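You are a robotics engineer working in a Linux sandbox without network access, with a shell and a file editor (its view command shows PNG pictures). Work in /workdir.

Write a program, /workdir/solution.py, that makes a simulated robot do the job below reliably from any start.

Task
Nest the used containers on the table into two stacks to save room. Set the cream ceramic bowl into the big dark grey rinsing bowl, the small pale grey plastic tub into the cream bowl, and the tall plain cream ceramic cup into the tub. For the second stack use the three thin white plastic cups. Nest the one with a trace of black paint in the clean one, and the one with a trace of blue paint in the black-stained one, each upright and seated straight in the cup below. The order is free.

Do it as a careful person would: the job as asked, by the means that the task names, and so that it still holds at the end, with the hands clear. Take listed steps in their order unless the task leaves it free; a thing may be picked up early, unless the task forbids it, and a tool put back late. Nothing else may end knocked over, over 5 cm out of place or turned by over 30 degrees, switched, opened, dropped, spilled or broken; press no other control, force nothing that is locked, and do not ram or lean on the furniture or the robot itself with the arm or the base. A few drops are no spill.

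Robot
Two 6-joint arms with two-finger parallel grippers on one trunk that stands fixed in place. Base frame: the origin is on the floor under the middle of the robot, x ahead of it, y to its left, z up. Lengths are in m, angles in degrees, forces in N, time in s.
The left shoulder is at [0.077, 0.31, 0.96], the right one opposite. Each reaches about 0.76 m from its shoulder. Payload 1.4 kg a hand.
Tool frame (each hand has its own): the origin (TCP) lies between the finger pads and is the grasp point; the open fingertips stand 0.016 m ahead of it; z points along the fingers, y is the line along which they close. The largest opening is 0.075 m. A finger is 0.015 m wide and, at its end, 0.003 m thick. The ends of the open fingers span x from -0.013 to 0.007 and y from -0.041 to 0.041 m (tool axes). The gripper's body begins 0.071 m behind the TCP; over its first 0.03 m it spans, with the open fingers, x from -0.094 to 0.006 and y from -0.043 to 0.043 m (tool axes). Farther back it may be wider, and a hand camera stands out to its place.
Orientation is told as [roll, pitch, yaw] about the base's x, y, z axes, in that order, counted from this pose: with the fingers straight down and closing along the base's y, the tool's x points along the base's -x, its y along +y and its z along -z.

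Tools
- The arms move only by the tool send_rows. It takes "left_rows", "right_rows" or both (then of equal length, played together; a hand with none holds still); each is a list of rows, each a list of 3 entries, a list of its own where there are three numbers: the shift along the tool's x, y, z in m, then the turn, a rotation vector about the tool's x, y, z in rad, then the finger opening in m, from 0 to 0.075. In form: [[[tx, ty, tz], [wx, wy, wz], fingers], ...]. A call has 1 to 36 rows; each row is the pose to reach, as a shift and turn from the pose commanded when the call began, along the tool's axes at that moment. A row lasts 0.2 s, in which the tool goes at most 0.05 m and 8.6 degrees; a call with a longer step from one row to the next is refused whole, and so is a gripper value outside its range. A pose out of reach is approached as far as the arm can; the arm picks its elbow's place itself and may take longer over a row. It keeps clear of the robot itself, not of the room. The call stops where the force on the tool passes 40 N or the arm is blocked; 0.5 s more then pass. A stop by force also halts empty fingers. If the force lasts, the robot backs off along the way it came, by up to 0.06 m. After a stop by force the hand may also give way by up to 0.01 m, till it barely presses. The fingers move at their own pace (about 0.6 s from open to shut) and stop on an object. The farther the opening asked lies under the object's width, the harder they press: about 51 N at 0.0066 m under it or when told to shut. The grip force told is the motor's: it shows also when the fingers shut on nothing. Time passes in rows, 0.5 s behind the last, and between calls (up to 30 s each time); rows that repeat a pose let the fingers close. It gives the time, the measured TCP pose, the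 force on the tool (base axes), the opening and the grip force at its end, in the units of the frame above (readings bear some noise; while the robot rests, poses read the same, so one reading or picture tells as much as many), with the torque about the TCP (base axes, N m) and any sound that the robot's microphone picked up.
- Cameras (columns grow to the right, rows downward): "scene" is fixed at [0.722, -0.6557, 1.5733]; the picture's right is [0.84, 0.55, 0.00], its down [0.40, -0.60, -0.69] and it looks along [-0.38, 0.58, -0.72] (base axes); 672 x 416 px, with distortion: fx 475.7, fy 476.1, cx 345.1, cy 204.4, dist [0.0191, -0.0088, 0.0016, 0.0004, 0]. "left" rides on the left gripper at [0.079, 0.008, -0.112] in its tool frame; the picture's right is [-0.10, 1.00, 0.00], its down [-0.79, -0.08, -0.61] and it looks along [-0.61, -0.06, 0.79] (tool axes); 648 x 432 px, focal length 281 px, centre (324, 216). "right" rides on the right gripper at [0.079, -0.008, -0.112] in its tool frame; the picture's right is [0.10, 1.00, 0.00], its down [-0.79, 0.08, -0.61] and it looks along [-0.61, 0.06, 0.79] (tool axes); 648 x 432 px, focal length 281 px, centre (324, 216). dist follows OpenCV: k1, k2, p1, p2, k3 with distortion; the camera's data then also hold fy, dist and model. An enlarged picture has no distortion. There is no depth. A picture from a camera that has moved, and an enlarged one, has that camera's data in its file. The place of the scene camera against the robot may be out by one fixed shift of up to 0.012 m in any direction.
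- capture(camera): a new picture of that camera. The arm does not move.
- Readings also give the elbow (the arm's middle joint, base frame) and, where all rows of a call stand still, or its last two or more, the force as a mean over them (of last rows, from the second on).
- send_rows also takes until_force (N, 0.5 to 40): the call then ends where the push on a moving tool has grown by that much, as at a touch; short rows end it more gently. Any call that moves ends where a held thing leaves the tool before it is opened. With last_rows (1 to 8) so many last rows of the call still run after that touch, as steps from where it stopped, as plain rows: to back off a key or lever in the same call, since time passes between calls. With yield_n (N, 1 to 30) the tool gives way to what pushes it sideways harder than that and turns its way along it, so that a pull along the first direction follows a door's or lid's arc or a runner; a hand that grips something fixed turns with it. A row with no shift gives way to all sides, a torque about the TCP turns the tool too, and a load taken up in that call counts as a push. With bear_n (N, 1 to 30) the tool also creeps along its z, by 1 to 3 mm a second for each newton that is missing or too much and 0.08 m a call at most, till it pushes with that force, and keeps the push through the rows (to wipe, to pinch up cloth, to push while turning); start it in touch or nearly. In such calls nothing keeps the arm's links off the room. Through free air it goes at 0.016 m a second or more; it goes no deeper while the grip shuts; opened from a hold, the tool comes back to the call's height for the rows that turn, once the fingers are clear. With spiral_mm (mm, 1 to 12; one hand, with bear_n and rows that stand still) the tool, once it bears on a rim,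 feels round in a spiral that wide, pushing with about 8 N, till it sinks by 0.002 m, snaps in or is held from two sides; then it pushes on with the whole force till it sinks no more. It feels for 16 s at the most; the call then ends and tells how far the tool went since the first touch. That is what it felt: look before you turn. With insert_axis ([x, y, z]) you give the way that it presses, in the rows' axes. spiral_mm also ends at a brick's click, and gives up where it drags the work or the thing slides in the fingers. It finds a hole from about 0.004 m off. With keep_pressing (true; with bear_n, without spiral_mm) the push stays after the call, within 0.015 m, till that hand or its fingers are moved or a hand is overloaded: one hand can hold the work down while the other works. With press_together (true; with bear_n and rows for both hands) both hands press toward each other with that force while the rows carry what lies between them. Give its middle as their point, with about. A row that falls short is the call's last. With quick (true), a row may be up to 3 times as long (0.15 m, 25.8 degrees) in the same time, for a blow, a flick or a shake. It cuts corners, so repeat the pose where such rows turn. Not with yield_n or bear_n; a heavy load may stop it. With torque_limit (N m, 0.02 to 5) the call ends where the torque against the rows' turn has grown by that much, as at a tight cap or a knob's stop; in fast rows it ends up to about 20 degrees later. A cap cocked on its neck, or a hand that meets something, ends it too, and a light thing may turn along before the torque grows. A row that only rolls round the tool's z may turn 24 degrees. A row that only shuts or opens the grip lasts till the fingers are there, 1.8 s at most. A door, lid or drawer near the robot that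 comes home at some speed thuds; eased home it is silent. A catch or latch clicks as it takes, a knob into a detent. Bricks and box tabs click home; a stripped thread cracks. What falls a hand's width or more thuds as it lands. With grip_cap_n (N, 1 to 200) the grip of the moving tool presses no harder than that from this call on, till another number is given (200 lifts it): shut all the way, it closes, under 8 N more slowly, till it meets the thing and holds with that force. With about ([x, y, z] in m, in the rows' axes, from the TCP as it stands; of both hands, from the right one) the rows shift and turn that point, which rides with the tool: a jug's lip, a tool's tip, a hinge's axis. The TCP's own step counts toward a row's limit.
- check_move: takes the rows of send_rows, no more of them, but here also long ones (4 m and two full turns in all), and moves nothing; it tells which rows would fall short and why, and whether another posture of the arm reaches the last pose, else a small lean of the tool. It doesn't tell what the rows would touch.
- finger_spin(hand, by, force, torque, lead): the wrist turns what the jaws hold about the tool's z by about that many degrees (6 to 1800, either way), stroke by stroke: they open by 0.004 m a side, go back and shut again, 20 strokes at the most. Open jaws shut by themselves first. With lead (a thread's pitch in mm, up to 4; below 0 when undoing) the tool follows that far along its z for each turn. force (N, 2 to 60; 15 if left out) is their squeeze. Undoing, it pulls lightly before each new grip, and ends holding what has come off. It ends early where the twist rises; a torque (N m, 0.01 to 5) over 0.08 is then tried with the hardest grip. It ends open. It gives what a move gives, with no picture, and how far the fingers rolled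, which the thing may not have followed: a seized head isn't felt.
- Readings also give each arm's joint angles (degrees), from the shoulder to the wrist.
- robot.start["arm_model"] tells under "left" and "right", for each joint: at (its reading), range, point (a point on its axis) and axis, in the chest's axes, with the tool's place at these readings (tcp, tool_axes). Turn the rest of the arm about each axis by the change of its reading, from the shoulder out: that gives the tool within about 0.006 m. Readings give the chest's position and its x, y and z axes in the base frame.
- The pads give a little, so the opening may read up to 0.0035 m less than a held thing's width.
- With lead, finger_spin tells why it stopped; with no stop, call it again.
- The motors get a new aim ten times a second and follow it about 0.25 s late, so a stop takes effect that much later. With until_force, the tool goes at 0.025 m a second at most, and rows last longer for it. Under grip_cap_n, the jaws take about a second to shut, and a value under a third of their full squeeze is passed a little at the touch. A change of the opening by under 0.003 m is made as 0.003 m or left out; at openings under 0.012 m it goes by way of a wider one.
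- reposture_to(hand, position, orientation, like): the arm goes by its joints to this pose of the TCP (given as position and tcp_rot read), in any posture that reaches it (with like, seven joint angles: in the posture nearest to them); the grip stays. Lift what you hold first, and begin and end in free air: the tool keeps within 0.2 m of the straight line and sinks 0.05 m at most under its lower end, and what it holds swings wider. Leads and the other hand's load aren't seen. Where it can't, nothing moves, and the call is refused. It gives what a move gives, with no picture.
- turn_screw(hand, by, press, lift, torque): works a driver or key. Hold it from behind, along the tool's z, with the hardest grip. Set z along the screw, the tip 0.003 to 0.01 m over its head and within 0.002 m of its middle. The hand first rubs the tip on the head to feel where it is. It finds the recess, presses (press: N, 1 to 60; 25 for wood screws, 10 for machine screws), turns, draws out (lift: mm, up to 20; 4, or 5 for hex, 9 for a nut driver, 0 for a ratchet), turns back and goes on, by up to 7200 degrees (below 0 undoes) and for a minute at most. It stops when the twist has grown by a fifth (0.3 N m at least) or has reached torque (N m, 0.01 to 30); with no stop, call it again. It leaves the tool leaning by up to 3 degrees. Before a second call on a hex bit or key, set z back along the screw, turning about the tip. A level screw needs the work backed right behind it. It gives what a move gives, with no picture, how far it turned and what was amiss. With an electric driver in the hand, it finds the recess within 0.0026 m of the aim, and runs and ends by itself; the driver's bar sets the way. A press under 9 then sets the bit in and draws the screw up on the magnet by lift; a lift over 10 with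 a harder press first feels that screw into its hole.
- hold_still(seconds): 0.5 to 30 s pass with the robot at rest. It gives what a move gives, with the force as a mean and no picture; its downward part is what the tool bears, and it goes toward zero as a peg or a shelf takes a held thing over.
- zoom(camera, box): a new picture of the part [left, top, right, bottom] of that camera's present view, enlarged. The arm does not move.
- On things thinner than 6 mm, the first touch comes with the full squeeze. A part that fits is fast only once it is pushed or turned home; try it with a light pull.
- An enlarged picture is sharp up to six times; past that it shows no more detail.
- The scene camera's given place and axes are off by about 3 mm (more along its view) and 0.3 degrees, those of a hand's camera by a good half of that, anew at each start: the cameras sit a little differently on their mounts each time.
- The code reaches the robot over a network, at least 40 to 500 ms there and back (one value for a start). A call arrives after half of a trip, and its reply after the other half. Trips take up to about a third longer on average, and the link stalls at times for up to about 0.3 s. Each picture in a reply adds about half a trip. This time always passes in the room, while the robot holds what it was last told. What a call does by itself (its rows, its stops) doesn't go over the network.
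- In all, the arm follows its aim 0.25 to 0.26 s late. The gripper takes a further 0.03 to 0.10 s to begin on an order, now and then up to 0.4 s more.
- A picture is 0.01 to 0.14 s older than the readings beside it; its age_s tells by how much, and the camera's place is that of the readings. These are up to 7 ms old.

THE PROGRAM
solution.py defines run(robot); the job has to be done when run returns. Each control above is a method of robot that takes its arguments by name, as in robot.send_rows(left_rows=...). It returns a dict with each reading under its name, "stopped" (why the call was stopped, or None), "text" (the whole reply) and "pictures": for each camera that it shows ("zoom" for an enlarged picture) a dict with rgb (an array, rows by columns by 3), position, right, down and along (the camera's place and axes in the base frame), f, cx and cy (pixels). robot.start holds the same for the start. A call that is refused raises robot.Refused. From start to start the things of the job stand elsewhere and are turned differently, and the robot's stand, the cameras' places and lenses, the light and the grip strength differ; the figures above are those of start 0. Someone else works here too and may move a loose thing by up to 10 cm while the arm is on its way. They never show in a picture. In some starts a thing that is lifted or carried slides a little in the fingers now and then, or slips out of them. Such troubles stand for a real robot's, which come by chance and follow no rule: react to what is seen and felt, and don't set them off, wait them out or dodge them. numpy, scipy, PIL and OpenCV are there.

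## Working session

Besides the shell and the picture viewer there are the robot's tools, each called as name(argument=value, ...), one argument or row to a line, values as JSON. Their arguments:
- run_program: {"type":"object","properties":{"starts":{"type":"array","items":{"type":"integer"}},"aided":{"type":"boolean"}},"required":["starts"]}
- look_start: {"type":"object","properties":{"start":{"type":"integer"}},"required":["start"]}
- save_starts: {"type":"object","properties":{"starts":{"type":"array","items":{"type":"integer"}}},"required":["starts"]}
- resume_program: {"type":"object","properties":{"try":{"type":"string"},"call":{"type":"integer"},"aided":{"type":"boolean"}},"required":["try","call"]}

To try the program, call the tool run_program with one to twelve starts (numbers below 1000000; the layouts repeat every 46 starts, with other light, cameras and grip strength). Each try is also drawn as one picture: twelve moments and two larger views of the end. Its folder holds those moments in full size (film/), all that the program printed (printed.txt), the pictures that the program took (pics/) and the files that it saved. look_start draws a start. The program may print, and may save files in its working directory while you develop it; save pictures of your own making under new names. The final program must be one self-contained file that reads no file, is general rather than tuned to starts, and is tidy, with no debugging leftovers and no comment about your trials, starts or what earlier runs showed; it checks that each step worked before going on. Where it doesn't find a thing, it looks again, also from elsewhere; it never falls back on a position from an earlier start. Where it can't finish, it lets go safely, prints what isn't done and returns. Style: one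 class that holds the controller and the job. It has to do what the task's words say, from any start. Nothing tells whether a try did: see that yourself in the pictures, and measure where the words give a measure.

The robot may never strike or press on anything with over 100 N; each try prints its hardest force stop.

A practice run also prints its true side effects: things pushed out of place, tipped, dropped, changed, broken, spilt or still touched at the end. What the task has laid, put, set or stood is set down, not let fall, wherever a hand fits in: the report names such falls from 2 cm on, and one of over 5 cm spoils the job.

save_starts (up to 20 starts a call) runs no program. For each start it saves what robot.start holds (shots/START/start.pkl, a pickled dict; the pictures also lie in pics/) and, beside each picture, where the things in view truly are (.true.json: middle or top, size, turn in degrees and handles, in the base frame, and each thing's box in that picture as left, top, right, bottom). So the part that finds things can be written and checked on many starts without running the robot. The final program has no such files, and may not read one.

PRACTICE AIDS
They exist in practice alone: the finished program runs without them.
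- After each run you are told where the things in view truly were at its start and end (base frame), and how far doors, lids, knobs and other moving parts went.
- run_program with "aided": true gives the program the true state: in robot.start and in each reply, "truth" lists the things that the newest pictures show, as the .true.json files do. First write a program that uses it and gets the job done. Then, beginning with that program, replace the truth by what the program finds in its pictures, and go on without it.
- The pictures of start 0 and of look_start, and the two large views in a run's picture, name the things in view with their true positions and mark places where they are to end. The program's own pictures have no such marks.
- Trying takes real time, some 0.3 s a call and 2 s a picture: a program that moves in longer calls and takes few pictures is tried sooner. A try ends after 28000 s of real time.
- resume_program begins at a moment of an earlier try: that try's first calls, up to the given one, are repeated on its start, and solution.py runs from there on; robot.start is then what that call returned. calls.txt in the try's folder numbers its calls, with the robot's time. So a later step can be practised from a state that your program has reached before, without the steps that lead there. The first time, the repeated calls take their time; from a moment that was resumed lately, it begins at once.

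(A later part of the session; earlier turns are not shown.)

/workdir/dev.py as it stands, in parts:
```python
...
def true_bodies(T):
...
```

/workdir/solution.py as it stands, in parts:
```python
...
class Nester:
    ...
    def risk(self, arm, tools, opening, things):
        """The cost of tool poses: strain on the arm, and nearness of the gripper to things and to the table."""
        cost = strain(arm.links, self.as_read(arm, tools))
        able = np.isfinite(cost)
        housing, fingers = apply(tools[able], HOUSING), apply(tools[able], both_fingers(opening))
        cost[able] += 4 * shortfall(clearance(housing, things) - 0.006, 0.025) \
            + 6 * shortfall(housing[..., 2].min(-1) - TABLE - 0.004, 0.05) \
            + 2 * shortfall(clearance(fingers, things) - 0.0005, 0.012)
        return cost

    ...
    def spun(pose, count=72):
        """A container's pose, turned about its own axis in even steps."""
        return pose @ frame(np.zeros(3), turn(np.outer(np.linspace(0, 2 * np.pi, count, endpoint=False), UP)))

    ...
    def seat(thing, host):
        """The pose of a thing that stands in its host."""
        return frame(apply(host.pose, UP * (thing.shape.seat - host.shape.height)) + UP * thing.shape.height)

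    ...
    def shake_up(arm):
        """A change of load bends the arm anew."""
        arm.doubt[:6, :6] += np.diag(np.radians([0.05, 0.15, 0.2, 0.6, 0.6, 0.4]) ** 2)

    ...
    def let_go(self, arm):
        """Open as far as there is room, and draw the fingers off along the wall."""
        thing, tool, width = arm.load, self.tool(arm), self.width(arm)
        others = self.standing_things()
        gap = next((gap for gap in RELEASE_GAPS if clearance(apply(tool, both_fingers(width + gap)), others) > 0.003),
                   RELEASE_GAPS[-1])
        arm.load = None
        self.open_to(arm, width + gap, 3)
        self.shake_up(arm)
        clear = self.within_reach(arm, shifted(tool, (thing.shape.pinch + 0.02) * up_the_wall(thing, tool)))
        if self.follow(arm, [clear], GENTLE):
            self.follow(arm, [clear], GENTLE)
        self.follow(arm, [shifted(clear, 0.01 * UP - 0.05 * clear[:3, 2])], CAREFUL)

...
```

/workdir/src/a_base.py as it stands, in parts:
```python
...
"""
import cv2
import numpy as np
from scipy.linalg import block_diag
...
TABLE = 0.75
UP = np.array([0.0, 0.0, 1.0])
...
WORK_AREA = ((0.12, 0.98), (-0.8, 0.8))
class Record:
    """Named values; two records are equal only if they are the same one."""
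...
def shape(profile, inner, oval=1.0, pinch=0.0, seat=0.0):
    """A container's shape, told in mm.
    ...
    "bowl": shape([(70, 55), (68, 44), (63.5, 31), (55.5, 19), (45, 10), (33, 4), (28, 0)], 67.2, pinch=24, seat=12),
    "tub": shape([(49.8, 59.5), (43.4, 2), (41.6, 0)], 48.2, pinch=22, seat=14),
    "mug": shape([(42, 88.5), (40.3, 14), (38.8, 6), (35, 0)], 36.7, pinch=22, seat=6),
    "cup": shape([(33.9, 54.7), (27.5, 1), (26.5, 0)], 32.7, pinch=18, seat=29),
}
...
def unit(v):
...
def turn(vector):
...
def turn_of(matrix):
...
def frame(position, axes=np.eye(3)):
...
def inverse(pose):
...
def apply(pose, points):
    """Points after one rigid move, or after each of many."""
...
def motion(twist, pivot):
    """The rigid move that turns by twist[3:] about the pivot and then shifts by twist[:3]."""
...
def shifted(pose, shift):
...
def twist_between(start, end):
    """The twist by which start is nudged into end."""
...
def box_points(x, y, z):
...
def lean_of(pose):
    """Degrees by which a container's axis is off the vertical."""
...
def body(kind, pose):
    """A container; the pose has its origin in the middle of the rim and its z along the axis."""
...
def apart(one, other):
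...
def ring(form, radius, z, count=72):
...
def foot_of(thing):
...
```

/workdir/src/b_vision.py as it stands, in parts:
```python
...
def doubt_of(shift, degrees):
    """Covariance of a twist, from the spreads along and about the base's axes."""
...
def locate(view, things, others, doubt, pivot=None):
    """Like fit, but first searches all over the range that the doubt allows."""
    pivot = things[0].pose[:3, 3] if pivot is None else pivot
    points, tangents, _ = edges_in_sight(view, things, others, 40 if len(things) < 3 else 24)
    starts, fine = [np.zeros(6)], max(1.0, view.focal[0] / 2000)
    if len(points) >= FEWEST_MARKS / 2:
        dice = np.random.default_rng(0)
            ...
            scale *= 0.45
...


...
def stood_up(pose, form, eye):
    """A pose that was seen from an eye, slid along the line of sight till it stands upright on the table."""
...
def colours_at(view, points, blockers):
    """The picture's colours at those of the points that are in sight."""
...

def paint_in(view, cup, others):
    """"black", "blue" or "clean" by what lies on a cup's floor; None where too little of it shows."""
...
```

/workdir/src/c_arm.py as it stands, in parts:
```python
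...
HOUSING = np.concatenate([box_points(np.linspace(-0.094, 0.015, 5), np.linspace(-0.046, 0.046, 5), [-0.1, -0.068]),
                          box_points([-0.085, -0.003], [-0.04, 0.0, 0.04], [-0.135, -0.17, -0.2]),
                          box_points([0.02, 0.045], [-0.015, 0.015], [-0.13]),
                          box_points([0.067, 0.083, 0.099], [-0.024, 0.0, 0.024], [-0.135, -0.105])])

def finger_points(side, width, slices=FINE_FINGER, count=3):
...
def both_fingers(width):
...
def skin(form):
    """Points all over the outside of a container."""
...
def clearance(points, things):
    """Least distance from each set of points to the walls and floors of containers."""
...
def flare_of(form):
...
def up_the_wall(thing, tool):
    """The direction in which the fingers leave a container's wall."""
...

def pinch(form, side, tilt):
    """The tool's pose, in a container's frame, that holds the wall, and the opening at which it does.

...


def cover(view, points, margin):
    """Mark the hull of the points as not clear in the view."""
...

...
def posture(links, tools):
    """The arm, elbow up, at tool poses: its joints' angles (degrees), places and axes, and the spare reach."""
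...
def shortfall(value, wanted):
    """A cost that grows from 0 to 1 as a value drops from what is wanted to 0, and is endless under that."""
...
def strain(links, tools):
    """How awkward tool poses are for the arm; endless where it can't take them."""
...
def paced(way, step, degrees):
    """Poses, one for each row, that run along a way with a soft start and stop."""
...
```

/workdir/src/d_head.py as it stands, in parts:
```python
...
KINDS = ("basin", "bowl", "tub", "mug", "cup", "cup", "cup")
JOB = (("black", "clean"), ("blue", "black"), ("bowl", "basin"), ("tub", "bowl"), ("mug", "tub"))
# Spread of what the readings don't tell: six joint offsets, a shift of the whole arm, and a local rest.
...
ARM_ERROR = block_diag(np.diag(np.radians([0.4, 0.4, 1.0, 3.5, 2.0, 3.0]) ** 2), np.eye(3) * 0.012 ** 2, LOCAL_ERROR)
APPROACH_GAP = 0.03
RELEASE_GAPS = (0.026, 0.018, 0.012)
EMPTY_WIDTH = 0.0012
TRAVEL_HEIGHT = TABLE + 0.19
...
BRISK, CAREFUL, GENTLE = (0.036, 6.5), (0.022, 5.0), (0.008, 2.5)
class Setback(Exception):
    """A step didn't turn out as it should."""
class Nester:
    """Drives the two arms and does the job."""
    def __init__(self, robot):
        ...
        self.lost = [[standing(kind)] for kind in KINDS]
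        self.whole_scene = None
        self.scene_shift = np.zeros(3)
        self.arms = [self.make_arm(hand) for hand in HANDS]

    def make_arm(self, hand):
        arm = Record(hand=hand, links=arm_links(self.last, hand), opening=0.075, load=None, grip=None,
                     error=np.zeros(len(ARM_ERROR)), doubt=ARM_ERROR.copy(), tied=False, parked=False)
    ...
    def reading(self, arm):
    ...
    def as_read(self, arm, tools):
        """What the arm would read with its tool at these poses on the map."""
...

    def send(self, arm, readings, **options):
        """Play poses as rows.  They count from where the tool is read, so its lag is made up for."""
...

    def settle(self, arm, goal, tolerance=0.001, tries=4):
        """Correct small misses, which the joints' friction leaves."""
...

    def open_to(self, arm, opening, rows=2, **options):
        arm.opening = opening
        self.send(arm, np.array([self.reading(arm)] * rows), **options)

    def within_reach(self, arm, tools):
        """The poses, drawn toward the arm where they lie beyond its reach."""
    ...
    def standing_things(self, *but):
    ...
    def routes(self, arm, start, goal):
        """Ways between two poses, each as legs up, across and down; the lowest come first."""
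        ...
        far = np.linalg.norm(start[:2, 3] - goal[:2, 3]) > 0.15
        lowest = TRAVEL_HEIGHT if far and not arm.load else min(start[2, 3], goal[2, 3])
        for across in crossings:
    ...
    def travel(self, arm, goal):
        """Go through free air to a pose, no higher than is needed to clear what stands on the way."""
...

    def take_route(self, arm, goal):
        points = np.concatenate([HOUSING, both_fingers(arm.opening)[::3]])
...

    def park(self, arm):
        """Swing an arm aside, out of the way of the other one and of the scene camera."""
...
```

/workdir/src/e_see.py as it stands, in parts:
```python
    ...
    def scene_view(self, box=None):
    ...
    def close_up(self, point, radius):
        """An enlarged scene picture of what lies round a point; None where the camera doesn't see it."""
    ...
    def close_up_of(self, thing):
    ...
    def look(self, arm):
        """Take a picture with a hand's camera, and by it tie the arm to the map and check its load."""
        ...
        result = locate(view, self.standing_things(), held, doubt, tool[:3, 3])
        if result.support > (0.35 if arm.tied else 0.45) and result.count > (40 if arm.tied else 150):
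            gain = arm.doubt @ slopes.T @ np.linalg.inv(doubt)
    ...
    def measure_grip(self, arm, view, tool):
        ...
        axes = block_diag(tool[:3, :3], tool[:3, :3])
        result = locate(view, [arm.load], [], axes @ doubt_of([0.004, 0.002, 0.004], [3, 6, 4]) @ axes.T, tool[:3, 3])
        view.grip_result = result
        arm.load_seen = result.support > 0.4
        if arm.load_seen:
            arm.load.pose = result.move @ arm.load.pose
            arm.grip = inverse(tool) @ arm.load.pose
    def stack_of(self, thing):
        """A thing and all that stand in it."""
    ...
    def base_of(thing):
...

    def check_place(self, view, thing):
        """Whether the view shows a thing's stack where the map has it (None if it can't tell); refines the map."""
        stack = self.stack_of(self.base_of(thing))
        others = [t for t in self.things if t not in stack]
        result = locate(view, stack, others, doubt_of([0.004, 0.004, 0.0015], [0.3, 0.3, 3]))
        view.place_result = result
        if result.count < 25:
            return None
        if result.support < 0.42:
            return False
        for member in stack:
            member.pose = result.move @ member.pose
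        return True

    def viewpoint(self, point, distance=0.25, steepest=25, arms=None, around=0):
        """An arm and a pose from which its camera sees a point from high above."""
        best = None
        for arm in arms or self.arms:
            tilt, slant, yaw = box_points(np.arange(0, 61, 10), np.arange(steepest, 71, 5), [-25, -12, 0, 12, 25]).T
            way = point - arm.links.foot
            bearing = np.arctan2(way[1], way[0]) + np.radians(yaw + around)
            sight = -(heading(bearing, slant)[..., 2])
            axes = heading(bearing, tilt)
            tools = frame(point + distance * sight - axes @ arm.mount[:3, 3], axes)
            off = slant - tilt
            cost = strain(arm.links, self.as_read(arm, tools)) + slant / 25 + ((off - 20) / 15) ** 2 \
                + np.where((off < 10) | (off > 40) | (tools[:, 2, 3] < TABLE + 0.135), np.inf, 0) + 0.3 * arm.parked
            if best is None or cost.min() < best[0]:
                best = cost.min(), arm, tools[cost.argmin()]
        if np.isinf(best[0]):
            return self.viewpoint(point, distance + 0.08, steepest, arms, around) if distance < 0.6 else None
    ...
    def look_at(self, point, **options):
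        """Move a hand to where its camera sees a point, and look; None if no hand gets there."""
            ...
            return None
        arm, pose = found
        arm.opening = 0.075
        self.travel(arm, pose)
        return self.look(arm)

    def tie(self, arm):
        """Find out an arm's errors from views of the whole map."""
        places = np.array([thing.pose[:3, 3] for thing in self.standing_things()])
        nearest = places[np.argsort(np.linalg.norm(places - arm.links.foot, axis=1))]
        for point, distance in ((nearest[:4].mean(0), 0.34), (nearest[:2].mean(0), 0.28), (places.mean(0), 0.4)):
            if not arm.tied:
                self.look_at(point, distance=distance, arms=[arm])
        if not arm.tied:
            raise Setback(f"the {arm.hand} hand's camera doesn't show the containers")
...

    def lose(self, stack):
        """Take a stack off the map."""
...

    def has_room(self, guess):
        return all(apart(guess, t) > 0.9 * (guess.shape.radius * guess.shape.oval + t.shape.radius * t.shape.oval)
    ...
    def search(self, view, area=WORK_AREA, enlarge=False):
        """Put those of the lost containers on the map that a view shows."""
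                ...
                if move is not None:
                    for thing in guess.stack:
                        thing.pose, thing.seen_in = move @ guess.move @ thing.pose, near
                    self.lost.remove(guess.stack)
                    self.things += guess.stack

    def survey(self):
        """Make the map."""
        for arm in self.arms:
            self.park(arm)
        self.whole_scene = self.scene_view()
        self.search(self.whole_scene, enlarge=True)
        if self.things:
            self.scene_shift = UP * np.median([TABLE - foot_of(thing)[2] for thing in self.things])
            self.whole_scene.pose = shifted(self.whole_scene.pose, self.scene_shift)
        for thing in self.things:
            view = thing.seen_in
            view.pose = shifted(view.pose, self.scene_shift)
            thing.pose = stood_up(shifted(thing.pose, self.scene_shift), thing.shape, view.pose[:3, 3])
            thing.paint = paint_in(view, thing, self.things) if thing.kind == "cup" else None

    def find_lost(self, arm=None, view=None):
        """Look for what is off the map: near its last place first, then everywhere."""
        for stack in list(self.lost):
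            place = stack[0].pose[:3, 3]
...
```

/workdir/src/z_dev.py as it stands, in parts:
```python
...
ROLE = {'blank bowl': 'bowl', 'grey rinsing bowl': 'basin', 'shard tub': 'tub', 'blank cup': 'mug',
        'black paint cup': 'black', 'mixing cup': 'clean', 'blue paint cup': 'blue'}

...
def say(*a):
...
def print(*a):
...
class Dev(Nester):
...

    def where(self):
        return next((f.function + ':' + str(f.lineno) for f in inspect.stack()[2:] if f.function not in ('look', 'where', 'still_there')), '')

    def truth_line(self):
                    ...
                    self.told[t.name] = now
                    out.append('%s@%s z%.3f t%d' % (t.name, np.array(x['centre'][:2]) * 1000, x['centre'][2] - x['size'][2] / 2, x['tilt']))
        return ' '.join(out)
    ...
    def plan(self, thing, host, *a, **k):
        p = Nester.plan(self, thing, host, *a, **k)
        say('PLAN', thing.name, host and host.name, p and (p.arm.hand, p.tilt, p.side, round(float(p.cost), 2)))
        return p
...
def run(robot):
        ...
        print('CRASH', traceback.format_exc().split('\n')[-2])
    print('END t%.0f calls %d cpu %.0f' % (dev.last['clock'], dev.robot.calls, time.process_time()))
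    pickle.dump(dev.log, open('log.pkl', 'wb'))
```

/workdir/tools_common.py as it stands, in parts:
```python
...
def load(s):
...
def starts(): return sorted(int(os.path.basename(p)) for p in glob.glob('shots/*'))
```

```bash
cd /workdir && python3 - <<'E'
s=open('src/a_base.py').read()
s=s.replace("pinch=22, seat=14)","pinch=22, seat=15)").replace("pinch=22, seat=6)","pinch=22, seat=4)").replace("pinch=18, seat=29)","pinch=18, seat=31)")
open('src/a_base.py','w').write(s)

s=open('src/b_vision.py').read()
s=s.replace('''    pivot = things[0].pose[:3, 3] if pivot is None else pivot
''','''    pivot = things[0].pose[:3, 3] if pivot is None else pivot
    others = [other for other in others if other not in things]
''')
open('src/b_vision.py','w').write(s)

s=open('src/c_arm.py').read()
s=s.replace('''                          box_points([0.02, 0.045], [-0.015, 0.015], [-0.13]),
                          box_points([0.067, 0.083, 0.099], [-0.024, 0.0, 0.024], [-0.135, -0.105])])''','''                          *[box_points([x], [-0.019, 0.0, 0.019], [z]) for x, z in
                            ((0.025, -0.133), (0.05, -0.128), (0.071, -0.118), (0.087, -0.106), (0.099, -0.123),
                             (0.084, -0.136))]])''')
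a=s.index('def pinch(form'); b=s.index('def cover(view')
s=s[:a]+'''def pinch(form, side, tilt, depth, skew=0.0):
    """The tool's pose, in a container's frame, that holds the wall, and the opening that the wall takes up.

    side says which finger is outside, tilt leans the fingers forward in the plane of the wall, and depth is
    how far they reach down it.  skew turns them out of that plane, so that they meet the wall's near side.
    """
    flare = flare_of(form)
    out, down = np.array([np.cos(flare), 0, -np.sin(flare)]), -np.array([np.sin(flare), 0, np.cos(flare)])
    level = np.cross(side * out, down)
    c, s = np.cos(np.radians(tilt)), np.sin(np.radians(tilt))
    x, _, z = finger_points(1, 0.0, count=12).T
    along, deep = c * x - s * z, s * x + c * z
    patch = along[deep > deep.max() - depth]
    width = form.radius - np.sqrt(form.inner ** 2 - min(np.ptp(patch) / 2, 0.9 * form.inner) ** 2)
    middle = [form.radius, 0, 0] - out * width / 2
    place = middle + down * (depth - deep.max()) - level * (patch.min() + patch.max()) / 2
    tool = frame(place, np.column_stack([c * level + s * down, side * out, c * down - s * level]))
    skew = np.radians(skew)
    return motion(np.r_[0, 0, 0, -side * skew * UP], middle) @ tool, width + np.ptp(patch) * np.sin(skew)


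'''+s[b:]
open('src/c_arm.py','w').write(s)

s=open('src/d_head.py').read()
a=s.index('    def send(self'); b=s.index('    def settle(')
s=s[:a]+'''    def send(self, arm, readings):
        """Play poses as rows.  They count from where the tool is read, so its lag is made up for.

        False if the rows ended early only because the opened fingers came off a thing.
        """
        origin = self.reading(arm)
        arm.parked = False
        for first in range(0, len(readings), 36):
            part = readings[first:first + 36]
            rows = [[step[:3, 3].tolist(), turn_of(step[:3, :3]).tolist(), float(arm.opening)]
                    for step in inverse(origin) @ part]
            self.last = self.robot.send_rows(**{arm.hand + "_rows": rows})
            origin, stopped = part[-1], self.last["stopped"]
            if arm.load:
                arm.load.pose = self.tool(arm) @ arm.grip
                if self.width(arm) < EMPTY_WIDTH:
                    self.give_up_place(arm.load, "slipped out of the fingers")
            if stopped and (arm.load or "left the tool" not in stopped):
                raise Setback(f"the {arm.hand} hand was {stopped}")
            if stopped:
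                return False
        return True

    def follow(self, arm, way, pace):
        """Go along poses on the map."""
        readings = self.as_read(arm, np.array(way))
        while not self.send(arm, paced(np.concatenate([[self.reading(arm)], readings]), *pace)):
            gaps = np.linalg.norm(twist_between(self.reading(arm), readings), axis=1)
            readings = readings[gaps.argmin():]

'''+s[b:]
s=s.replace('''    def open_to(self, arm, opening, rows=2, **options):
        arm.opening = opening
        self.send(arm, np.array([self.reading(arm)] * rows), **options)''','''    def open_to(self, arm, opening):
        arm.opening = opening
        self.send(arm, np.array([self.reading(arm)] * 4))''')
s=s.replace('''        lowest = TRAVEL_HEIGHT if far and not arm.load else min(start[2, 3], goal[2, 3])''','''        lowest = TRAVEL_HEIGHT if self.lost or (far and not arm.load) else min(start[2, 3], goal[2, 3])''')
a=s.index('    def take_route('); b=s.index('    def park(')
s=s[:a]+'''    def headroom(self, arm, tools):
        """How far the gripper and its load keep off the containers and off what may lie on the table."""
        points = np.concatenate([HOUSING, both_fingers(arm.opening)[::3]])
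        if arm.load:
            points = np.concatenate([points, apply(arm.grip, skin(arm.load.shape))])
        points = apply(tools, points)
        return np.minimum(clearance(points, self.standing_things()), points[..., 2].min(-1) - TABLE - 0.012)

    def take_route(self, arm, goal):
        best, least = None, np.inf
        for legs in self.routes(arm, self.tool(arm), goal):
            unreachable = np.isinf(strain(arm.links, self.as_read(arm, legs[1][1:-1]))).sum()
            cost = max(0.024 - self.headroom(arm, legs[1]).min(), 0) + 0.01 * unreachable
            if cost < least - 0.002:
                best, least = legs, cost
            if least < 0.002:
                break
        for leg in best:
            if np.abs(twist_between(self.tool(arm), leg[-1])).max() > 0.008:
                self.follow(arm, leg, CAREFUL if arm.load else BRISK)

    def rise(self, arm, height):
        goal = self.within_reach(arm, shifted(self.tool(arm), height * UP))
        self.follow(arm, [goal], GENTLE)
        if goal[2, 3] - self.tool(arm)[2, 3] > 0.008:
            self.follow(arm, [goal], GENTLE)

    def stand_back(self, arm, tool):
        """A free pose behind this one, from where the camera sees what is under it, and past the load."""
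        ahead = unit(-tool[:3, 0] * [1, 1, 0])
        aside = unit(tool[:3, 1] * [1, 1, 0]) * (-np.sign(arm.grip[1, 3]) if arm.load else 0)
        steps = box_points([0.1, 0.07, 0.04, 0.0], [0.07, 0.035, 0.0], [0.0, 0.03, 0.06])
        tools = self.within_reach(arm, shifted(tool, steps @ np.array([-ahead, aside, UP])))
        cost = strain(arm.links, self.as_read(arm, tools)) + 4 * shortfall(self.headroom(arm, tools) - 0.012, 0.02)
        return tools[np.argmin(np.minimum(cost, 100) + steps @ [-12, -10, 10])]

'''+s[b:]
s=s.replace('''        self.whole_scene = None
''','''        self.whole_scene = None
        self.searched = False
''')
s=s.replace("load=None, grip=None,","load=None, grip=None, origin=None,")
open('src/d_head.py','w').write(s)

s=open('src/e_see.py').read()
s=s.replace('''        result = locate(view, [arm.load], [], axes @ doubt_of([0.004, 0.002, 0.004], [3, 6, 4]) @ axes.T, tool[:3, 3])
        view.grip_result = result
        arm.load_seen = result.support > 0.4
        if arm.load_seen:
''','''        doubt = axes @ doubt_of([0.004, 0.002, 0.004], [3, 6, 4]) @ axes.T
        result = locate(view, [arm.load], self.things, doubt, tool[:3, 3])
        if result.support < 0.42:
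            result = locate(view, [arm.load], self.things, 6 * doubt, tool[:3, 3])
        view.grip_result = result
        if result.support > 0.42:
''')
s=s.replace('''        if result.support > (0.35 if arm.tied else 0.45) and result.count > (40 if arm.tied else 150):''','''        if result.support > (0.35 if arm.tied else 0.45) and result.count > (30 if arm.tied else 150):''')
a=s.index('    def check_place('); b=s.index('    def viewpoint(')
s=s[:a]+'''    def check_place(self, view, thing):
        """Whether the view shows a thing's stack where the map has it (None if it can't tell); refines the map."""
        stack = self.stack_of(self.base_of(thing))
        result = locate(view, stack, self.things, doubt_of([0.004, 0.004, 0.0015], [0.3, 0.3, 3]))
        view.place_result = result
        if result.count < 25:
            return None
        if result.support < 0.4:
            return False
        for member in stack:
            member.pose = result.move @ member.pose
        if len(stack) > 1:
            self.measure(view, stack[-1], doubt_of(0.001, [1, 1, 0.1]))
        return True

    def measure(self, view, thing, doubt):
        """Fit one thing by itself; False if the view doesn't show it well."""
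        result = locate(view, [thing], self.things, doubt)
        view.measure_result = result
        if result.count < 50 or result.support < 0.5:
            return False
        thing.pose = result.move @ thing.pose
        return True

    def confirm(self, arm, thing):
        """Look whether a thing still stands in its place."""
        if self.check_place(self.look(arm), thing) is False:
            self.give_up_place(self.base_of(thing), "is no longer where it was")

'''+s[b:]
a=s.index('    def lose(self'); b=s.index('    def has_room(')
s=s[:a]+'''    def give_up_place(self, thing, why):
        """Take a thing, with what stands in it, off the map, and break off the step."""
        stack = self.stack_of(thing)
        for arm in self.arms:
            if arm.load is thing:
                arm.load = None
        self.things = [other for other in self.things if other not in stack]
        self.lost.append(stack)
        self.searched, thing.host = False, None
        if len(stack) == 1:
            thing.pose = stood_up(thing.pose, thing.shape, thing.pose[:3, 3] + UP)
        raise Setback(f"the {thing.name} {why}")

'''+s[b:]
s=s.replace('''                    for thing in guess.stack:
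                        thing.pose, thing.seen_in = move @ guess.move @ thing.pose, near
                    self.lost.remove(guess.stack)
                    self.things += guess.stack
''','''                    for thing in guess.stack:
                        thing.pose, thing.seen_in = move @ guess.move @ thing.pose, near
                    self.regain(guess.stack)

    def regain(self, stack):
        self.lost.remove(stack)
        self.things += stack

    def search_in_hosts(self, view):
        """Look whether a lost container has fallen into another one."""
        for thing in [stack[0] for stack in self.lost if len(stack) == 1]:
            for host in self.standing_things():
                takes_it = host.shape.radius >= thing.shape.radius and self.stack_of(host) == [host]
                if takes_it and thing not in self.things and apart(thing, host) < host.shape.radius + 0.04:
                    guess = body(thing.kind, self.seat(thing, host))
                    result = locate(view, [guess], self.things, doubt_of(0.012, [12, 12, 0.1]))
                    guess.pose = result.move @ guess.pose
                    if result.count > 60 and result.support > 0.55 and guess.pose[2, 3] > host.pose[2, 3] - 0.02 \\
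                            and np.linalg.norm(guess.pose[:3, 3] - host.pose[:3, 3]) > 0.01 * (thing.kind == host.kind):
                        thing.pose = guess.pose
                        thing.host = host if self.is_seated(thing, host) else None
                        self.regain(next(stack for stack in self.lost if stack[0] is thing))
''')
a=s.index('    def find_lost(')
s=s[:a]+'''    def search_views(self):
        """Views in which to look for what is lost, each with its area: first near by, then from everywhere."""
        places = [stack[0].pose[:3, 3] for stack in self.lost if stack[0].pose[:2, 3].any()]
        areas = [[(middle - 0.14, middle + 0.14) for middle in place[:2]] for place in places]
        for place, area in zip(places, areas):
            for arm in self.arms:
                if arm.tied and not arm.parked:
                    yield self.look(arm), area, False
                    self.take_route(arm, self.stand_back(arm, self.tool(arm)))
                    yield self.look(arm), area, False
            yield self.close_up(place, 0.17), area, True
        for arm in self.arms:
            if arm.load:
                self.put_down(arm)
        for place, area in zip(places, areas):
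            yield self.look_at(place, distance=0.3), area, False
        for arm in self.arms:
            self.park(arm)
        self.whole_scene = self.scene_view()
        yield self.whole_scene, WORK_AREA, True
        for x, y, _ in box_points([0.35, 0.65], [-0.45, -0.15, 0.15, 0.45], [0]):
            yield self.close_up(np.array([x, y, TABLE]), 0.2), [(x - 0.22, x + 0.22), (y - 0.18, y + 0.18)], True
        for x, y, _ in box_points([0.42, 0.68], [-0.4, -0.13, 0.13, 0.4], [0]):
            yield self.look_at(np.array([x, y, TABLE]), distance=0.36), [(x - 0.3, x + 0.3), (y - 0.3, y + 0.3)], False

    def find_lost(self):
        for view, area, enlarge in self.search_views():
            if view:
                self.search(view, area, enlarge)
                self.search_in_hosts(view)
            if not self.lost:
                break
        self.searched = True
'''
s=s.replace('''        arm, pose = found
        arm.opening = 0.075
        self.travel(arm, pose)
        return self.look(arm)

    def tie(self, arm):
        """Find out an arm's errors from views of the whole map."""
        places = np.array([thing.pose[:3, 3] for thing in self.standing_things()])
        nearest = places[np.argsort(np.linalg.norm(places - arm.links.foot, axis=1))]
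        for point, distance in ((nearest[:4].mean(0), 0.34), (nearest[:2].mean(0), 0.28), (places.mean(0), 0.4)):
            if not arm.tied:
                self.look_at(point, distance=distance, arms=[arm])
''','''        if not found[0].tied:
            self.tie(found[0])
            found = self.viewpoint(point, **options)
        return found and self.look_from(*found)

    def look_from(self, arm, pose):
        arm.opening = 0.075
        self.travel(arm, pose)
        return self.look(arm)

    def tie(self, arm):
        """Find out an arm's errors from views of the whole map."""
        places = np.array([thing.pose[:3, 3] for thing in self.standing_things()])
        nearest = places[np.argsort(np.linalg.norm(places - arm.links.foot, axis=1))]
        for point, distance in ((nearest[:4].mean(0), 0.34), (nearest[:2].mean(0), 0.28), (places.mean(0), 0.4)):
            found = None if arm.tied else self.viewpoint(point, distance, arms=[arm])
            if found:
                self.look_from(*found)
''')
open('src/e_see.py','w').write(s)
E
cat > src/f_job.py <<'E'

    # ------------------------------------------------------------------------------------------- planning

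    def risk(self, arm, tools, opening, things):
        """The cost of tool poses: strain on the arm, and nearness of the gripper to things and to the table."""
        cost = strain(arm.links, self.as_read(arm, tools))
        able = np.isfinite(cost)
        housing, fingers = apply(tools[able], HOUSING), apply(tools[able], both_fingers(opening))
        cost[able] += 4 * shortfall(clearance(housing, things) - 0.008, 0.027) \
            + 6 * shortfall(housing[..., 2].min(-1) - TABLE - 0.008, 0.045) \
            + 2 * shortfall(clearance(fingers, things) - 0.0005, 0.012)
        return cost

    @staticmethod
    def spun(pose, count=72):
        """A container's pose, turned about its own axis in even steps."""
        return pose @ frame(np.zeros(3), turn(np.outer(np.linspace(0, 2 * np.pi, count, endpoint=False), UP)))

    @staticmethod
    def seat(thing, host):
        """The pose of a thing that stands in its host."""
        return frame(foot_of(host) + host.pose[:3, 2] * thing.shape.seat + UP * thing.shape.height)

    def is_seated(self, thing, host):
        miss = apply(inverse(host.pose), foot_of(thing)) + UP * (host.shape.height - thing.shape.seat)
        aside, lean = (0.004, 4.0) if thing.kind == "cup" else (0.015, 8.0)
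        return np.linalg.norm(miss[:2]) < aside and abs(miss[2]) < 0.008 and lean_of(thing.pose) < lean

    def pick_costs(self, arm, thing, hold, width):
        tools, others = self.spun(thing.pose) @ hold, self.standing_things(thing)
        cost = self.risk(arm, tools, width + APPROACH_GAP, others)
        able = np.isfinite(cost)
        hovers = self.within_reach(arm, shifted(tools[able], 0.05 * thing.pose[:3, 2] - 0.06 * tools[able, :3, 2]))
        cost[able] += 0.3 * self.risk(arm, hovers, width + APPROACH_GAP, others)
        return tools, cost

    def place_costs(self, arm, thing, pose, hold, width):
        tools = self.spun(pose) @ hold
        cost = self.risk(arm, tools, width + RELEASE_GAPS[-1], self.standing_things(thing))
        return tools, cost + 0.5 * strain(arm.links, self.as_read(arm, shifted(tools, 0.07 * UP)))

    def plan(self, thing, pose, styles=((1.0, 0),)):
        """The best pinch that serves to lift a thing and, if a pose is given, to set it down there.

        A style is a share of the full depth and a skew.
        """
        best = Record(cost=np.inf)
        for (share, skew), arm, tilt, side in product(styles, self.arms, TILTS, (-1, 1)):
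            cost = ((tilt - 20) / 30) ** 2 + 0.2 * arm.parked + 5 * (1 - share) ** 2 + (skew / 25) ** 2
            if cost < best.cost:
                hold, width = pinch(thing.shape, side, tilt, share * thing.shape.pinch, skew)
                tools, picks = self.pick_costs(arm, thing, hold, width)
                cost += picks.min()
            if cost < best.cost and pose is not None:
                cost += self.place_costs(arm, thing, pose, hold, width)[1].min()
            if cost < best.cost:
                best = Record(cost=cost, arm=arm, width=width, tilt=tilt, side=side, style=(share, skew),
                              hold=inverse(thing.pose) @ tools[picks.argmin()])
        return best

    # --------------------------------------------------------------------------------- picking and placing

    def grasp(self, plan, thing):
        """Bring the fingers round a thing's wall and shut them."""
        arm, depth = plan.arm, thing.shape.pinch

        def goal(out, back=0.0):
            tool = thing.pose @ plan.hold
            return self.within_reach(arm, shifted(tool, out * up_the_wall(thing, tool) - back * tool[:3, 2]))

        arm.opening = plan.width + APPROACH_GAP
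        self.travel(arm, goal(depth + 0.03, 0.06))
        self.confirm(arm, thing)
        self.follow(arm, [goal(depth + 0.016)], CAREFUL)
        self.settle(arm, goal(depth + 0.012), 0.003)
        self.confirm(arm, thing)
        self.follow(arm, [goal(depth / 2)], GENTLE)
        self.follow(arm, [goal(0.0)], GENTLE)
        self.settle(arm, goal(0.0), 0.002, 1)
        self.confirm(arm, thing)
        self.note("grasp", arm, (inverse(goal(0.0)) @ self.tool(arm))[:3, 3])
        self.open_to(arm, 0.0)
        if not EMPTY_WIDTH < self.width(arm) < plan.width + 0.012:
            self.open_to(arm, plan.width + APPROACH_GAP)
            raise Setback(f"the fingers didn't get hold of the {thing.name}")
        # Shutting draws the wall to the middle between the fingers.
        arm.load, arm.grip, arm.origin = thing, inverse(self.tool(arm)) @ thing.pose, thing.pose
        arm.grip[1, 3] = inverse(plan.hold)[1, 3]
        thing.host = None
        self.note_load_change(arm)

    @staticmethod
    def note_load_change(arm):
        """A change of load bends the arm anew."""
        arm.doubt[:6, :6] += np.diag(np.radians([0.05, 0.15, 0.2, 0.6, 0.6, 0.4]) ** 2)

    def carrying_poses(self, arm, pose):
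        """Chooses how to turn the load for setting it down; gives the tool's pose as a function of the load's place."""
        tools, costs = self.place_costs(arm, arm.load, pose, inverse(arm.grip), self.width(arm))
        if np.isinf(costs.min()):
            return None
        chosen = tools[costs.argmin(), :3, :3]

        def tool_for(place):
            axes = chosen @ arm.grip[:3, :3]
            lean = np.cross(axes[:, 2], UP)
            return frame(place, turn(unit(lean) * np.arcsin(np.linalg.norm(lean))) @ axes) @ inverse(arm.grip)

        return tool_for

    def place(self, arm, host):
        """Set the load into its host."""
        thing = arm.load
        tool_for = self.carrying_poses(arm, self.seat(thing, host))
        if tool_for is None:
            self.put_down(arm)
            raise Setback(f"the {thing.name} can't be set into the {host.name} as it is held")

        def goal(rise):
            return self.within_reach(arm, tool_for(self.seat(thing, host)[:3, 3] + rise * UP))

        def miss():
            return foot_of(thing) - apply(self.seat(thing, host), -UP * thing.shape.height)

        depth = host.shape.height - thing.shape.seat
        if goal(0.0)[2, 2] > -np.cos(np.radians(38)):
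            self.travel(arm, self.stand_back(arm, goal(depth + 0.028)))
            self.confirm(arm, host)
        self.travel(arm, goal(depth + 0.028))
        self.confirm(arm, host)
        for rise in (0.02, 0.012):
            self.follow(arm, [goal(depth + rise)], GENTLE)
        self.confirm(arm, host)
        for _ in range(6):
            self.follow(arm, [goal(depth + 0.005)], GENTLE)
            if np.linalg.norm(miss()[:2]) < (0.001 if thing.kind == "cup" else 0.002):
                break
        self.note("entry", arm, miss())
        for rise in np.linspace(depth - 0.004, 0.008, int(depth / 0.012) + 1):
            self.follow(arm, [goal(rise)], GENTLE)
            self.note("down", arm, miss() - rise * UP)
            if miss()[2] - rise > 0.009:
                raise Setback(f"the {thing.name} catches on the {host.name}")
        self.confirm(arm, host)
        self.touch_down(arm, self.seat(thing, host)[2, 3])
        self.let_go(arm)
        thing.host = host
        self.inspect(thing, self.look(arm))

    def note(self, *what):
        pass

    def touch_down(self, arm, height):
        """Lower the load in short steps till it stands, with its rim at about this height."""
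        stalls, left = 0, arm.load.pose[2, 3] - height
        while left > -0.004 and stalls < (1 if left < 0.003 else 3):
            before = left
            self.follow(arm, [shifted(self.tool(arm), -0.003 * UP)], GENTLE)
            left = arm.load.pose[2, 3] - height
            stalls = stalls + 1 if before - left < 0.0018 else 0
            self.note("touch", arm, [before - left, left])

    def let_go(self, arm):
        """Open as far as there is room, and draw the fingers off along the wall."""
        thing, tool, width = arm.load, self.tool(arm), self.width(arm)
        others = self.standing_things()
        gap = next((gap for gap in RELEASE_GAPS if clearance(apply(tool, both_fingers(width + gap)), others) > 0.003),
                   RELEASE_GAPS[-1])
        arm.load = None
        self.open_to(arm, width + gap)
        self.note_load_change(arm)
        clear = self.within_reach(arm, shifted(tool, (thing.shape.pinch + 0.02) * up_the_wall(thing, tool)))
        self.follow(arm, [clear], GENTLE)
        self.follow(arm, [shifted(clear, 0.005 * UP - 0.06 * clear[:3, 2])], CAREFUL)

    def free_spot(self, arm, thing, wanted):
        """A pose on the bare table, as near as may be to a wanted place, where the arm can set a thing down."""
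        form, others = thing.shape, self.standing_things(thing)
        steps = box_points(*[np.arange(-0.15, 0.151, 0.015)] * 2, [0.0])
        poses = frame(np.r_[wanted[:2], TABLE + form.height] + steps[np.argsort(np.linalg.norm(steps, axis=1))])
        for pose in poses:
            spot = body(thing.kind, pose)
            if all(apart(spot, other) > form.radius + other.shape.radius + 0.025 for other in others) \
                    and np.linalg.norm((pose[:3, 3] - arm.links.foot)[:2]) < 0.66 \
                    and looks_bare(self.whole_scene, spot, self.things):
                return pose
        return None

    def put_down(self, arm):
        """Set the load back on the table."""
        thing = arm.load
        pose = self.free_spot(arm, thing, arm.origin[:3, 3])
        pose = stood_up(arm.origin, thing.shape, arm.origin[:3, 3] + UP) if pose is None else pose
        tool_for = self.carrying_poses(arm, pose) or (lambda place: shifted(self.tool(arm), place - thing.pose[:3, 3]))
        self.travel(arm, self.within_reach(arm, tool_for(pose[:3, 3] + 0.04 * UP)))
        self.look(arm)
        for rise in (0.02, 0.008):
            self.follow(arm, [self.within_reach(arm, tool_for(pose[:3, 3] + rise * UP))], GENTLE)
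        self.touch_down(arm, pose[2, 3])
        self.let_go(arm)
        thing.pose = stood_up(thing.pose, thing.shape, thing.pose[:3, 3] + UP)
        self.confirm(arm, thing)

    def fetch(self, plan, thing):
        """Draw a thing that stands too far off for a good grip nearer, just over the table."""
        arm = plan.arm
        self.grasp(plan, thing)
        tool = self.tool(arm)
        wanted = thing.pose[:3, 3] - 0.09 * posture(arm.links, tool).outward
        ways = np.array([thing.pose[:3, 3] + turn(UP * np.radians(angle)) @ (wanted - thing.pose[:3, 3]) * share
                         for share in (1.0, 0.75, 0.5) for angle in (0, 20, -20, 40, -40)]) - thing.pose[:3, 3]
        points = np.concatenate([HOUSING, apply(arm.grip, skin(thing.shape))])
        gaps = np.min([clearance(apply(shifted(tool, share * ways), points), self.standing_things())
                       for share in (0.5, 1.0)], 0)
        way = ways[np.argmax(np.minimum(gaps, 0.025))]
        self.follow(arm, [shifted(tool, 0.2 * way + 0.008 * UP), shifted(tool, way + 0.008 * UP)], GENTLE)
        self.touch_down(arm, TABLE + thing.shape.height)
        self.let_go(arm)
        thing.pose = stood_up(thing.pose, thing.shape, thing.pose[:3, 3] + UP)
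        self.confirm(arm, thing)

    # -------------------------------------------------------------------------------------------- the job

    def inspect(self, thing, view):
        """Check that a thing sits in its host, from more sides where in doubt; if it doesn't, it is to be set anew."""
        seen = False
        for around in (None, 0, 35):
            if around is not None:
                view = self.look_at(thing.pose[:3, 3], distance=0.22, steepest=35, around=around)
            if view and self.measure(view, thing, doubt_of(0.004, [4, 4, 0.1])):
                seen = True
                self.note("seat", self.arms[0], np.r_[apply(inverse(thing.host.pose), foot_of(thing)) + UP * thing.host.shape.height, lean_of(thing.pose) / 1000, view.measure_result.support / 10])
                if self.is_seated(thing, thing.host):
                    return
        if not seen:
            self.give_up_place(thing, "isn't where it was set")
        thing.host = None
        raise Setback(f"the {thing.name} doesn't sit straight")

    def name_cups(self):
        """Tell the plastic cups apart by what lies on their floors."""
        cups = [thing for thing in self.things if thing.kind == "cup"]
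        for steepest in (25, 15):
            paints = [cup.paint for cup in cups]
            for cup in cups:
                cup.paint = cup.paint if paints.count(cup.paint) == 1 else None
            for cup in cups:
                view = None if cup.paint else self.look_at(cup.pose[:3, 3], steepest=steepest)
                for other in cups:
                    if view and other.paint is None and self.check_place(view, other):
                        other.paint = paint_in(view, other, self.things)
        unseen = {"clean", "black", "blue"} - {cup.paint for cup in cups}
        for cup in cups:
            if cup.paint is None and len(unseen) == 1:
                cup.paint = unseen.pop()
            cup.name = f"{cup.paint} cup" if cup.paint else "cup"

    def advance(self, thing, host):
        """Do the next step toward having a thing in its host."""
        for arm in self.arms:
            if arm.load is thing:
                return self.place(arm, host)
            if arm.load:
                return self.put_down(arm)
        plan = self.plan(thing, self.seat(thing, host))
        direct = plan.cost < 7
        if not direct:
            nearer = self.plan(thing, None, list(product((1.0, 0.7, 0.5), (0, 15, 30, 45))))
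            direct = nearer.cost > plan.cost - 2
            plan = plan if direct else nearer
        if np.isinf(plan.cost):
            raise Setback(f"the {thing.name} is out of reach")
        if not plan.arm.tied:
            self.tie(plan.arm)
        elif direct:
            self.grasp(plan, thing)
            self.rise(plan.arm, 0.035)
            self.look(plan.arm)
        else:
            self.fetch(plan, thing)
        return None

    def recover(self):
        """After a setback: take the hands straight up, out of what they may be in."""
        for arm in self.arms:
            if not arm.parked:
                lowest = foot_of(arm.load)[2] if arm.load else self.tool(arm)[2, 3] - 0.02
                tops = [t.pose[2, 3] for t in self.standing_things() + sum(self.lost, [])
                        if np.linalg.norm((t.pose - self.tool(arm))[:2, 3]) < t.shape.radius + 0.1]
                wanted = max(tops, default=TABLE) + 0.025 - lowest
                if wanted > 0.005:
                    self.rise(arm, wanted)

    def open_steps(self):
        """The steps that are still to do, as names of a thing and its host."""
        named = {thing.name: thing for thing in self.things}
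        return [(guest, host) for guest, host in JOB
                if guest not in named or host not in named or named[guest].host is not named[host]]

    def final_check(self):
        for arm in self.arms:
            self.park(arm)
        for thing in self.standing_things():
            if thing.host and self.stack_of(thing) == [thing]:
                view = self.close_up_of(thing.host)
                if not (view and self.check_place(view, thing)):
                    view = self.look_at(thing.pose[:3, 3])
                    if view and self.check_place(view, thing) is False:
                        self.give_up_place(self.base_of(thing), "is no longer where it was")
                self.inspect(thing, view)

    def run(self):
        self.survey()
        failures = Counter()
        while sum(failures.values()) < 25:
            step = None
            try:
                if self.lost and not self.searched:
                    self.find_lost()
                if any(thing.name == "cup" for thing in self.things) and not failures["naming"]:
                    self.name_cups()
                named, steps = {thing.name: thing for thing in self.things}, self.open_steps()
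                step = next(((guest, host) for guest, host in steps if guest in named and host in named
                             and failures[guest, host] < 6 and all(host != other for other, _ in steps)), None)
                if step is None:
                    self.final_check()
                    break
                self.advance(named[step[0]], named[step[1]])
            except (Setback, self.robot.Refused) as trouble:
                print(f"Setback: {trouble}.")
                failures[step] += 1
                self.recover()
        for arm in self.arms:
            if arm.load:
                self.put_down(arm)
            if not arm.parked:
                self.park(arm)
        for guest, host in self.open_steps():
            print(f"Not done: the {guest} isn't in the {host}.")


def run(robot):
    Nester(robot).run()
E
python3 - <<'E'
s=open('/workdir/src/a_base.py').read()
s=s.replace("import cv2\n","from collections import Counter\nfrom itertools import product\n\nimport cv2\n")
open('/workdir/src/a_base.py','w').write(s)
s=open('/workdir/src/d_head.py').read()
s=s.replace('''(("black", "clean"), ("blue", "black"), ("bowl"''','''(("black cup", "clean cup"), ("blue cup", "black cup"), ("bowl"''')
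s=s.replace("APPROACH_GAP = ","TILTS = (20, 10, 30, 0, 40, 50, 55, 60, 65, 70)\nAPPROACH_GAP = ")
open('/workdir/src/d_head.py','w').write(s)
s=open('/workdir/src/b_vision.py').read()
s=s.replace('''def paint_in(''','''def looks_bare(view, spot, others):
    """Whether the table is plain and light where a container is to stand."""
    form = spot.shape
    disc = np.concatenate([ring(form, r, -form.height, 36) for r in np.arange(0.005, form.radius + 0.025, 0.005)])
    colours = colours_at(view, apply(spot.pose, disc), others)
    if len(colours) < 0.7 * len(disc):
        return False
    usual = np.median(colours, 0)
    return np.abs(colours / usual - 1).max() < 0.12 and usual[1] > 0.7 * np.percentile(view.rgb[..., 1], 90)


def paint_in(''')
open('/workdir/src/b_vision.py','w').write(s)
s=open('/workdir/src/z_dev.py').read()
s=s.replace("'black paint cup': 'black', 'mixing cup': 'clean', 'blue paint cup': 'blue'","'black paint cup': 'black cup', 'mixing cup': 'clean cup', 'blue paint cup': 'blue cup'")
a=s.index("    def lose(self"); b=s.index("    def where(")
s=s[:a]+"    def regain(self, stack):\n        print('  regain c%d' % self.robot.calls, [t.name for t in stack], np.round(stack[0].pose[:3, 3] * 1000), 'lean %.0f' % lean_of(stack[0].pose)) if self.whole_scene is not None and stack[0].name != 'cup' and self.arms[0].tied + self.arms[1].tied else None\n        Nester.regain(self, stack)\n\n    def recover(self):\n        print('  at c%d t%.0f' % (self.robot.calls, self.last['clock']))\n        Nester.recover(self)\n\n"+s[b:]
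s=s.replace("'still_there')","'confirm', 'look_from')")
s=s.replace("say('PLAN', thing.name, host and host.name, p and (p.arm.hand, p.tilt, p.side, round(float(p.cost), 2)))","say('PLAN', thing.name, host is not None, np.isfinite(p.cost) and (p.arm.hand, p.tilt, p.side, p.style, round(float(p.cost), 2)))")
s=s.replace("out.append('%s@%s z%.3f t%d' % (t.name, np.array(x['centre'][:2]) * 1000, x['centre'][2] - x['size'][2] / 2, x['tilt']))","out.append('%s@%s z%.3f t%d y%d' % (t.name.split()[0], np.array(x['centre'][:2]) * 1000, x['centre'][2] - x['size'][2] / 2, x['tilt'], x['yaw']))")
s=s.replace("    print('END t","    print('END', [(t.name.split()[0], round(float(lean_of(t.pose)), 1)) for t in dev.things if t.host], 'truth', [(k.split()[0], v[1]['tilt']) for k, v in dev.robot.truth.items() if v[1]['tilt']])\n    print('END t")
open('/workdir/src/z_dev.py','w').write(s)
E
./build.sh; cat > offline_plan.py <<'E'
exec(open('/workdir/dev.py').read())
class Fake:
    def __init__(s,d): s.start=d
ROLE={'blank bowl':'bowl','grey rinsing bowl':'basin','shard tub':'tub','blank cup':'mug','black paint cup':'black cup','mixing cup':'clean cup','blue paint cup':'blue cup'}
f=lambda p:'NONE' if np.isinf(p.cost) else '%s t%d s%d %s c%.1f'%(p.arm.hand[0],p.tilt,p.side,p.style if p.style!=(1,0) else '',p.cost)
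for s in (list(map(int,sys.argv[1:])) or starts()):
    d,T=load(s); n=Nester(Fake(d)); B={ROLE[k]:v for k,v in true_bodies(T).items()}; n.things=list(B.values()); n.lost=[]
    out=[]; t0=time.time()
    for g,h in JOB:
        p=n.plan(B[g],n.seat(B[g],B[h]))
        out.append('%s:%s'%(g[:5],f(p)))
        if p.cost>4: out.append('FETCH '+f(n.plan(B[g],None,list(product((1.0, 0.7, 0.5), (0, 15, 30, 45))))))
        B[g].pose=n.seat(B[g],B[h]); B[g].host=B[h]
    print(s,' | '.join(out),round(time.time()-t0,1))
E
python3 offline_plan.py 5 6 7 8 10 14
```

```text
1599 solution.py
5 black:r t20 s-1  c0.0 | blue :r t20 s1  c0.0 | bowl:l t20 s1  c1.1 | tub:l t20 s1  c0.2 | mug:r t60 s1  c3.6 1.6
6 black:r t20 s1  c0.0 | blue :r t20 s-1  c0.0 | bowl:l t20 s1  c1.2 | tub:l t60 s-1  c7.9 | FETCH l t55 s-1 (0.7, 15) c4.7 | mug:r t50 s1  c1.2 5.0
7 black:r t20 s-1  c0.0 | blue :r t20 s-1  c0.0 | bowl:l t20 s1  c1.1 | tub:l t20 s1  c0.2 | mug:NONE | FETCH r t65 s-1 (0.5, 15) c5.0 5.4
8 black:r t20 s-1  c0.0 | blue :r t20 s1  c0.0 | bowl:l t30 s1  c1.6 | tub:l t60 s-1  c8.0 | FETCH l t55 s-1 (0.7, 15) c4.9 | mug:r t50 s1  c1.2 5.3
10 black:r t20 s-1  c0.0 | blue :r t20 s-1  c0.0 | bowl:l t20 s-1  c1.1 | tub:l t20 s-1  c0.2 | mug:r t60 s1  c5.2 | FETCH r t65 s-1 (0.7, 15) c3.7 4.6
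14 black:r t30 s-1  c0.4 | blue :r t40 s1  c0.5 | bowl:l t20 s1  c1.1 | tub:l t30 s-1  c0.3 | mug:r t60 s1  c3.4 1.8
```

```bash
cd /workdir && wc -l src/*
```

```text
  142 src/a_base.py
  329 src/b_vision.py
  186 src/c_arm.py
  199 src/d_head.py
  270 src/e_see.py
  343 src/f_job.py
  130 src/z_dev.py
 1599 total
```

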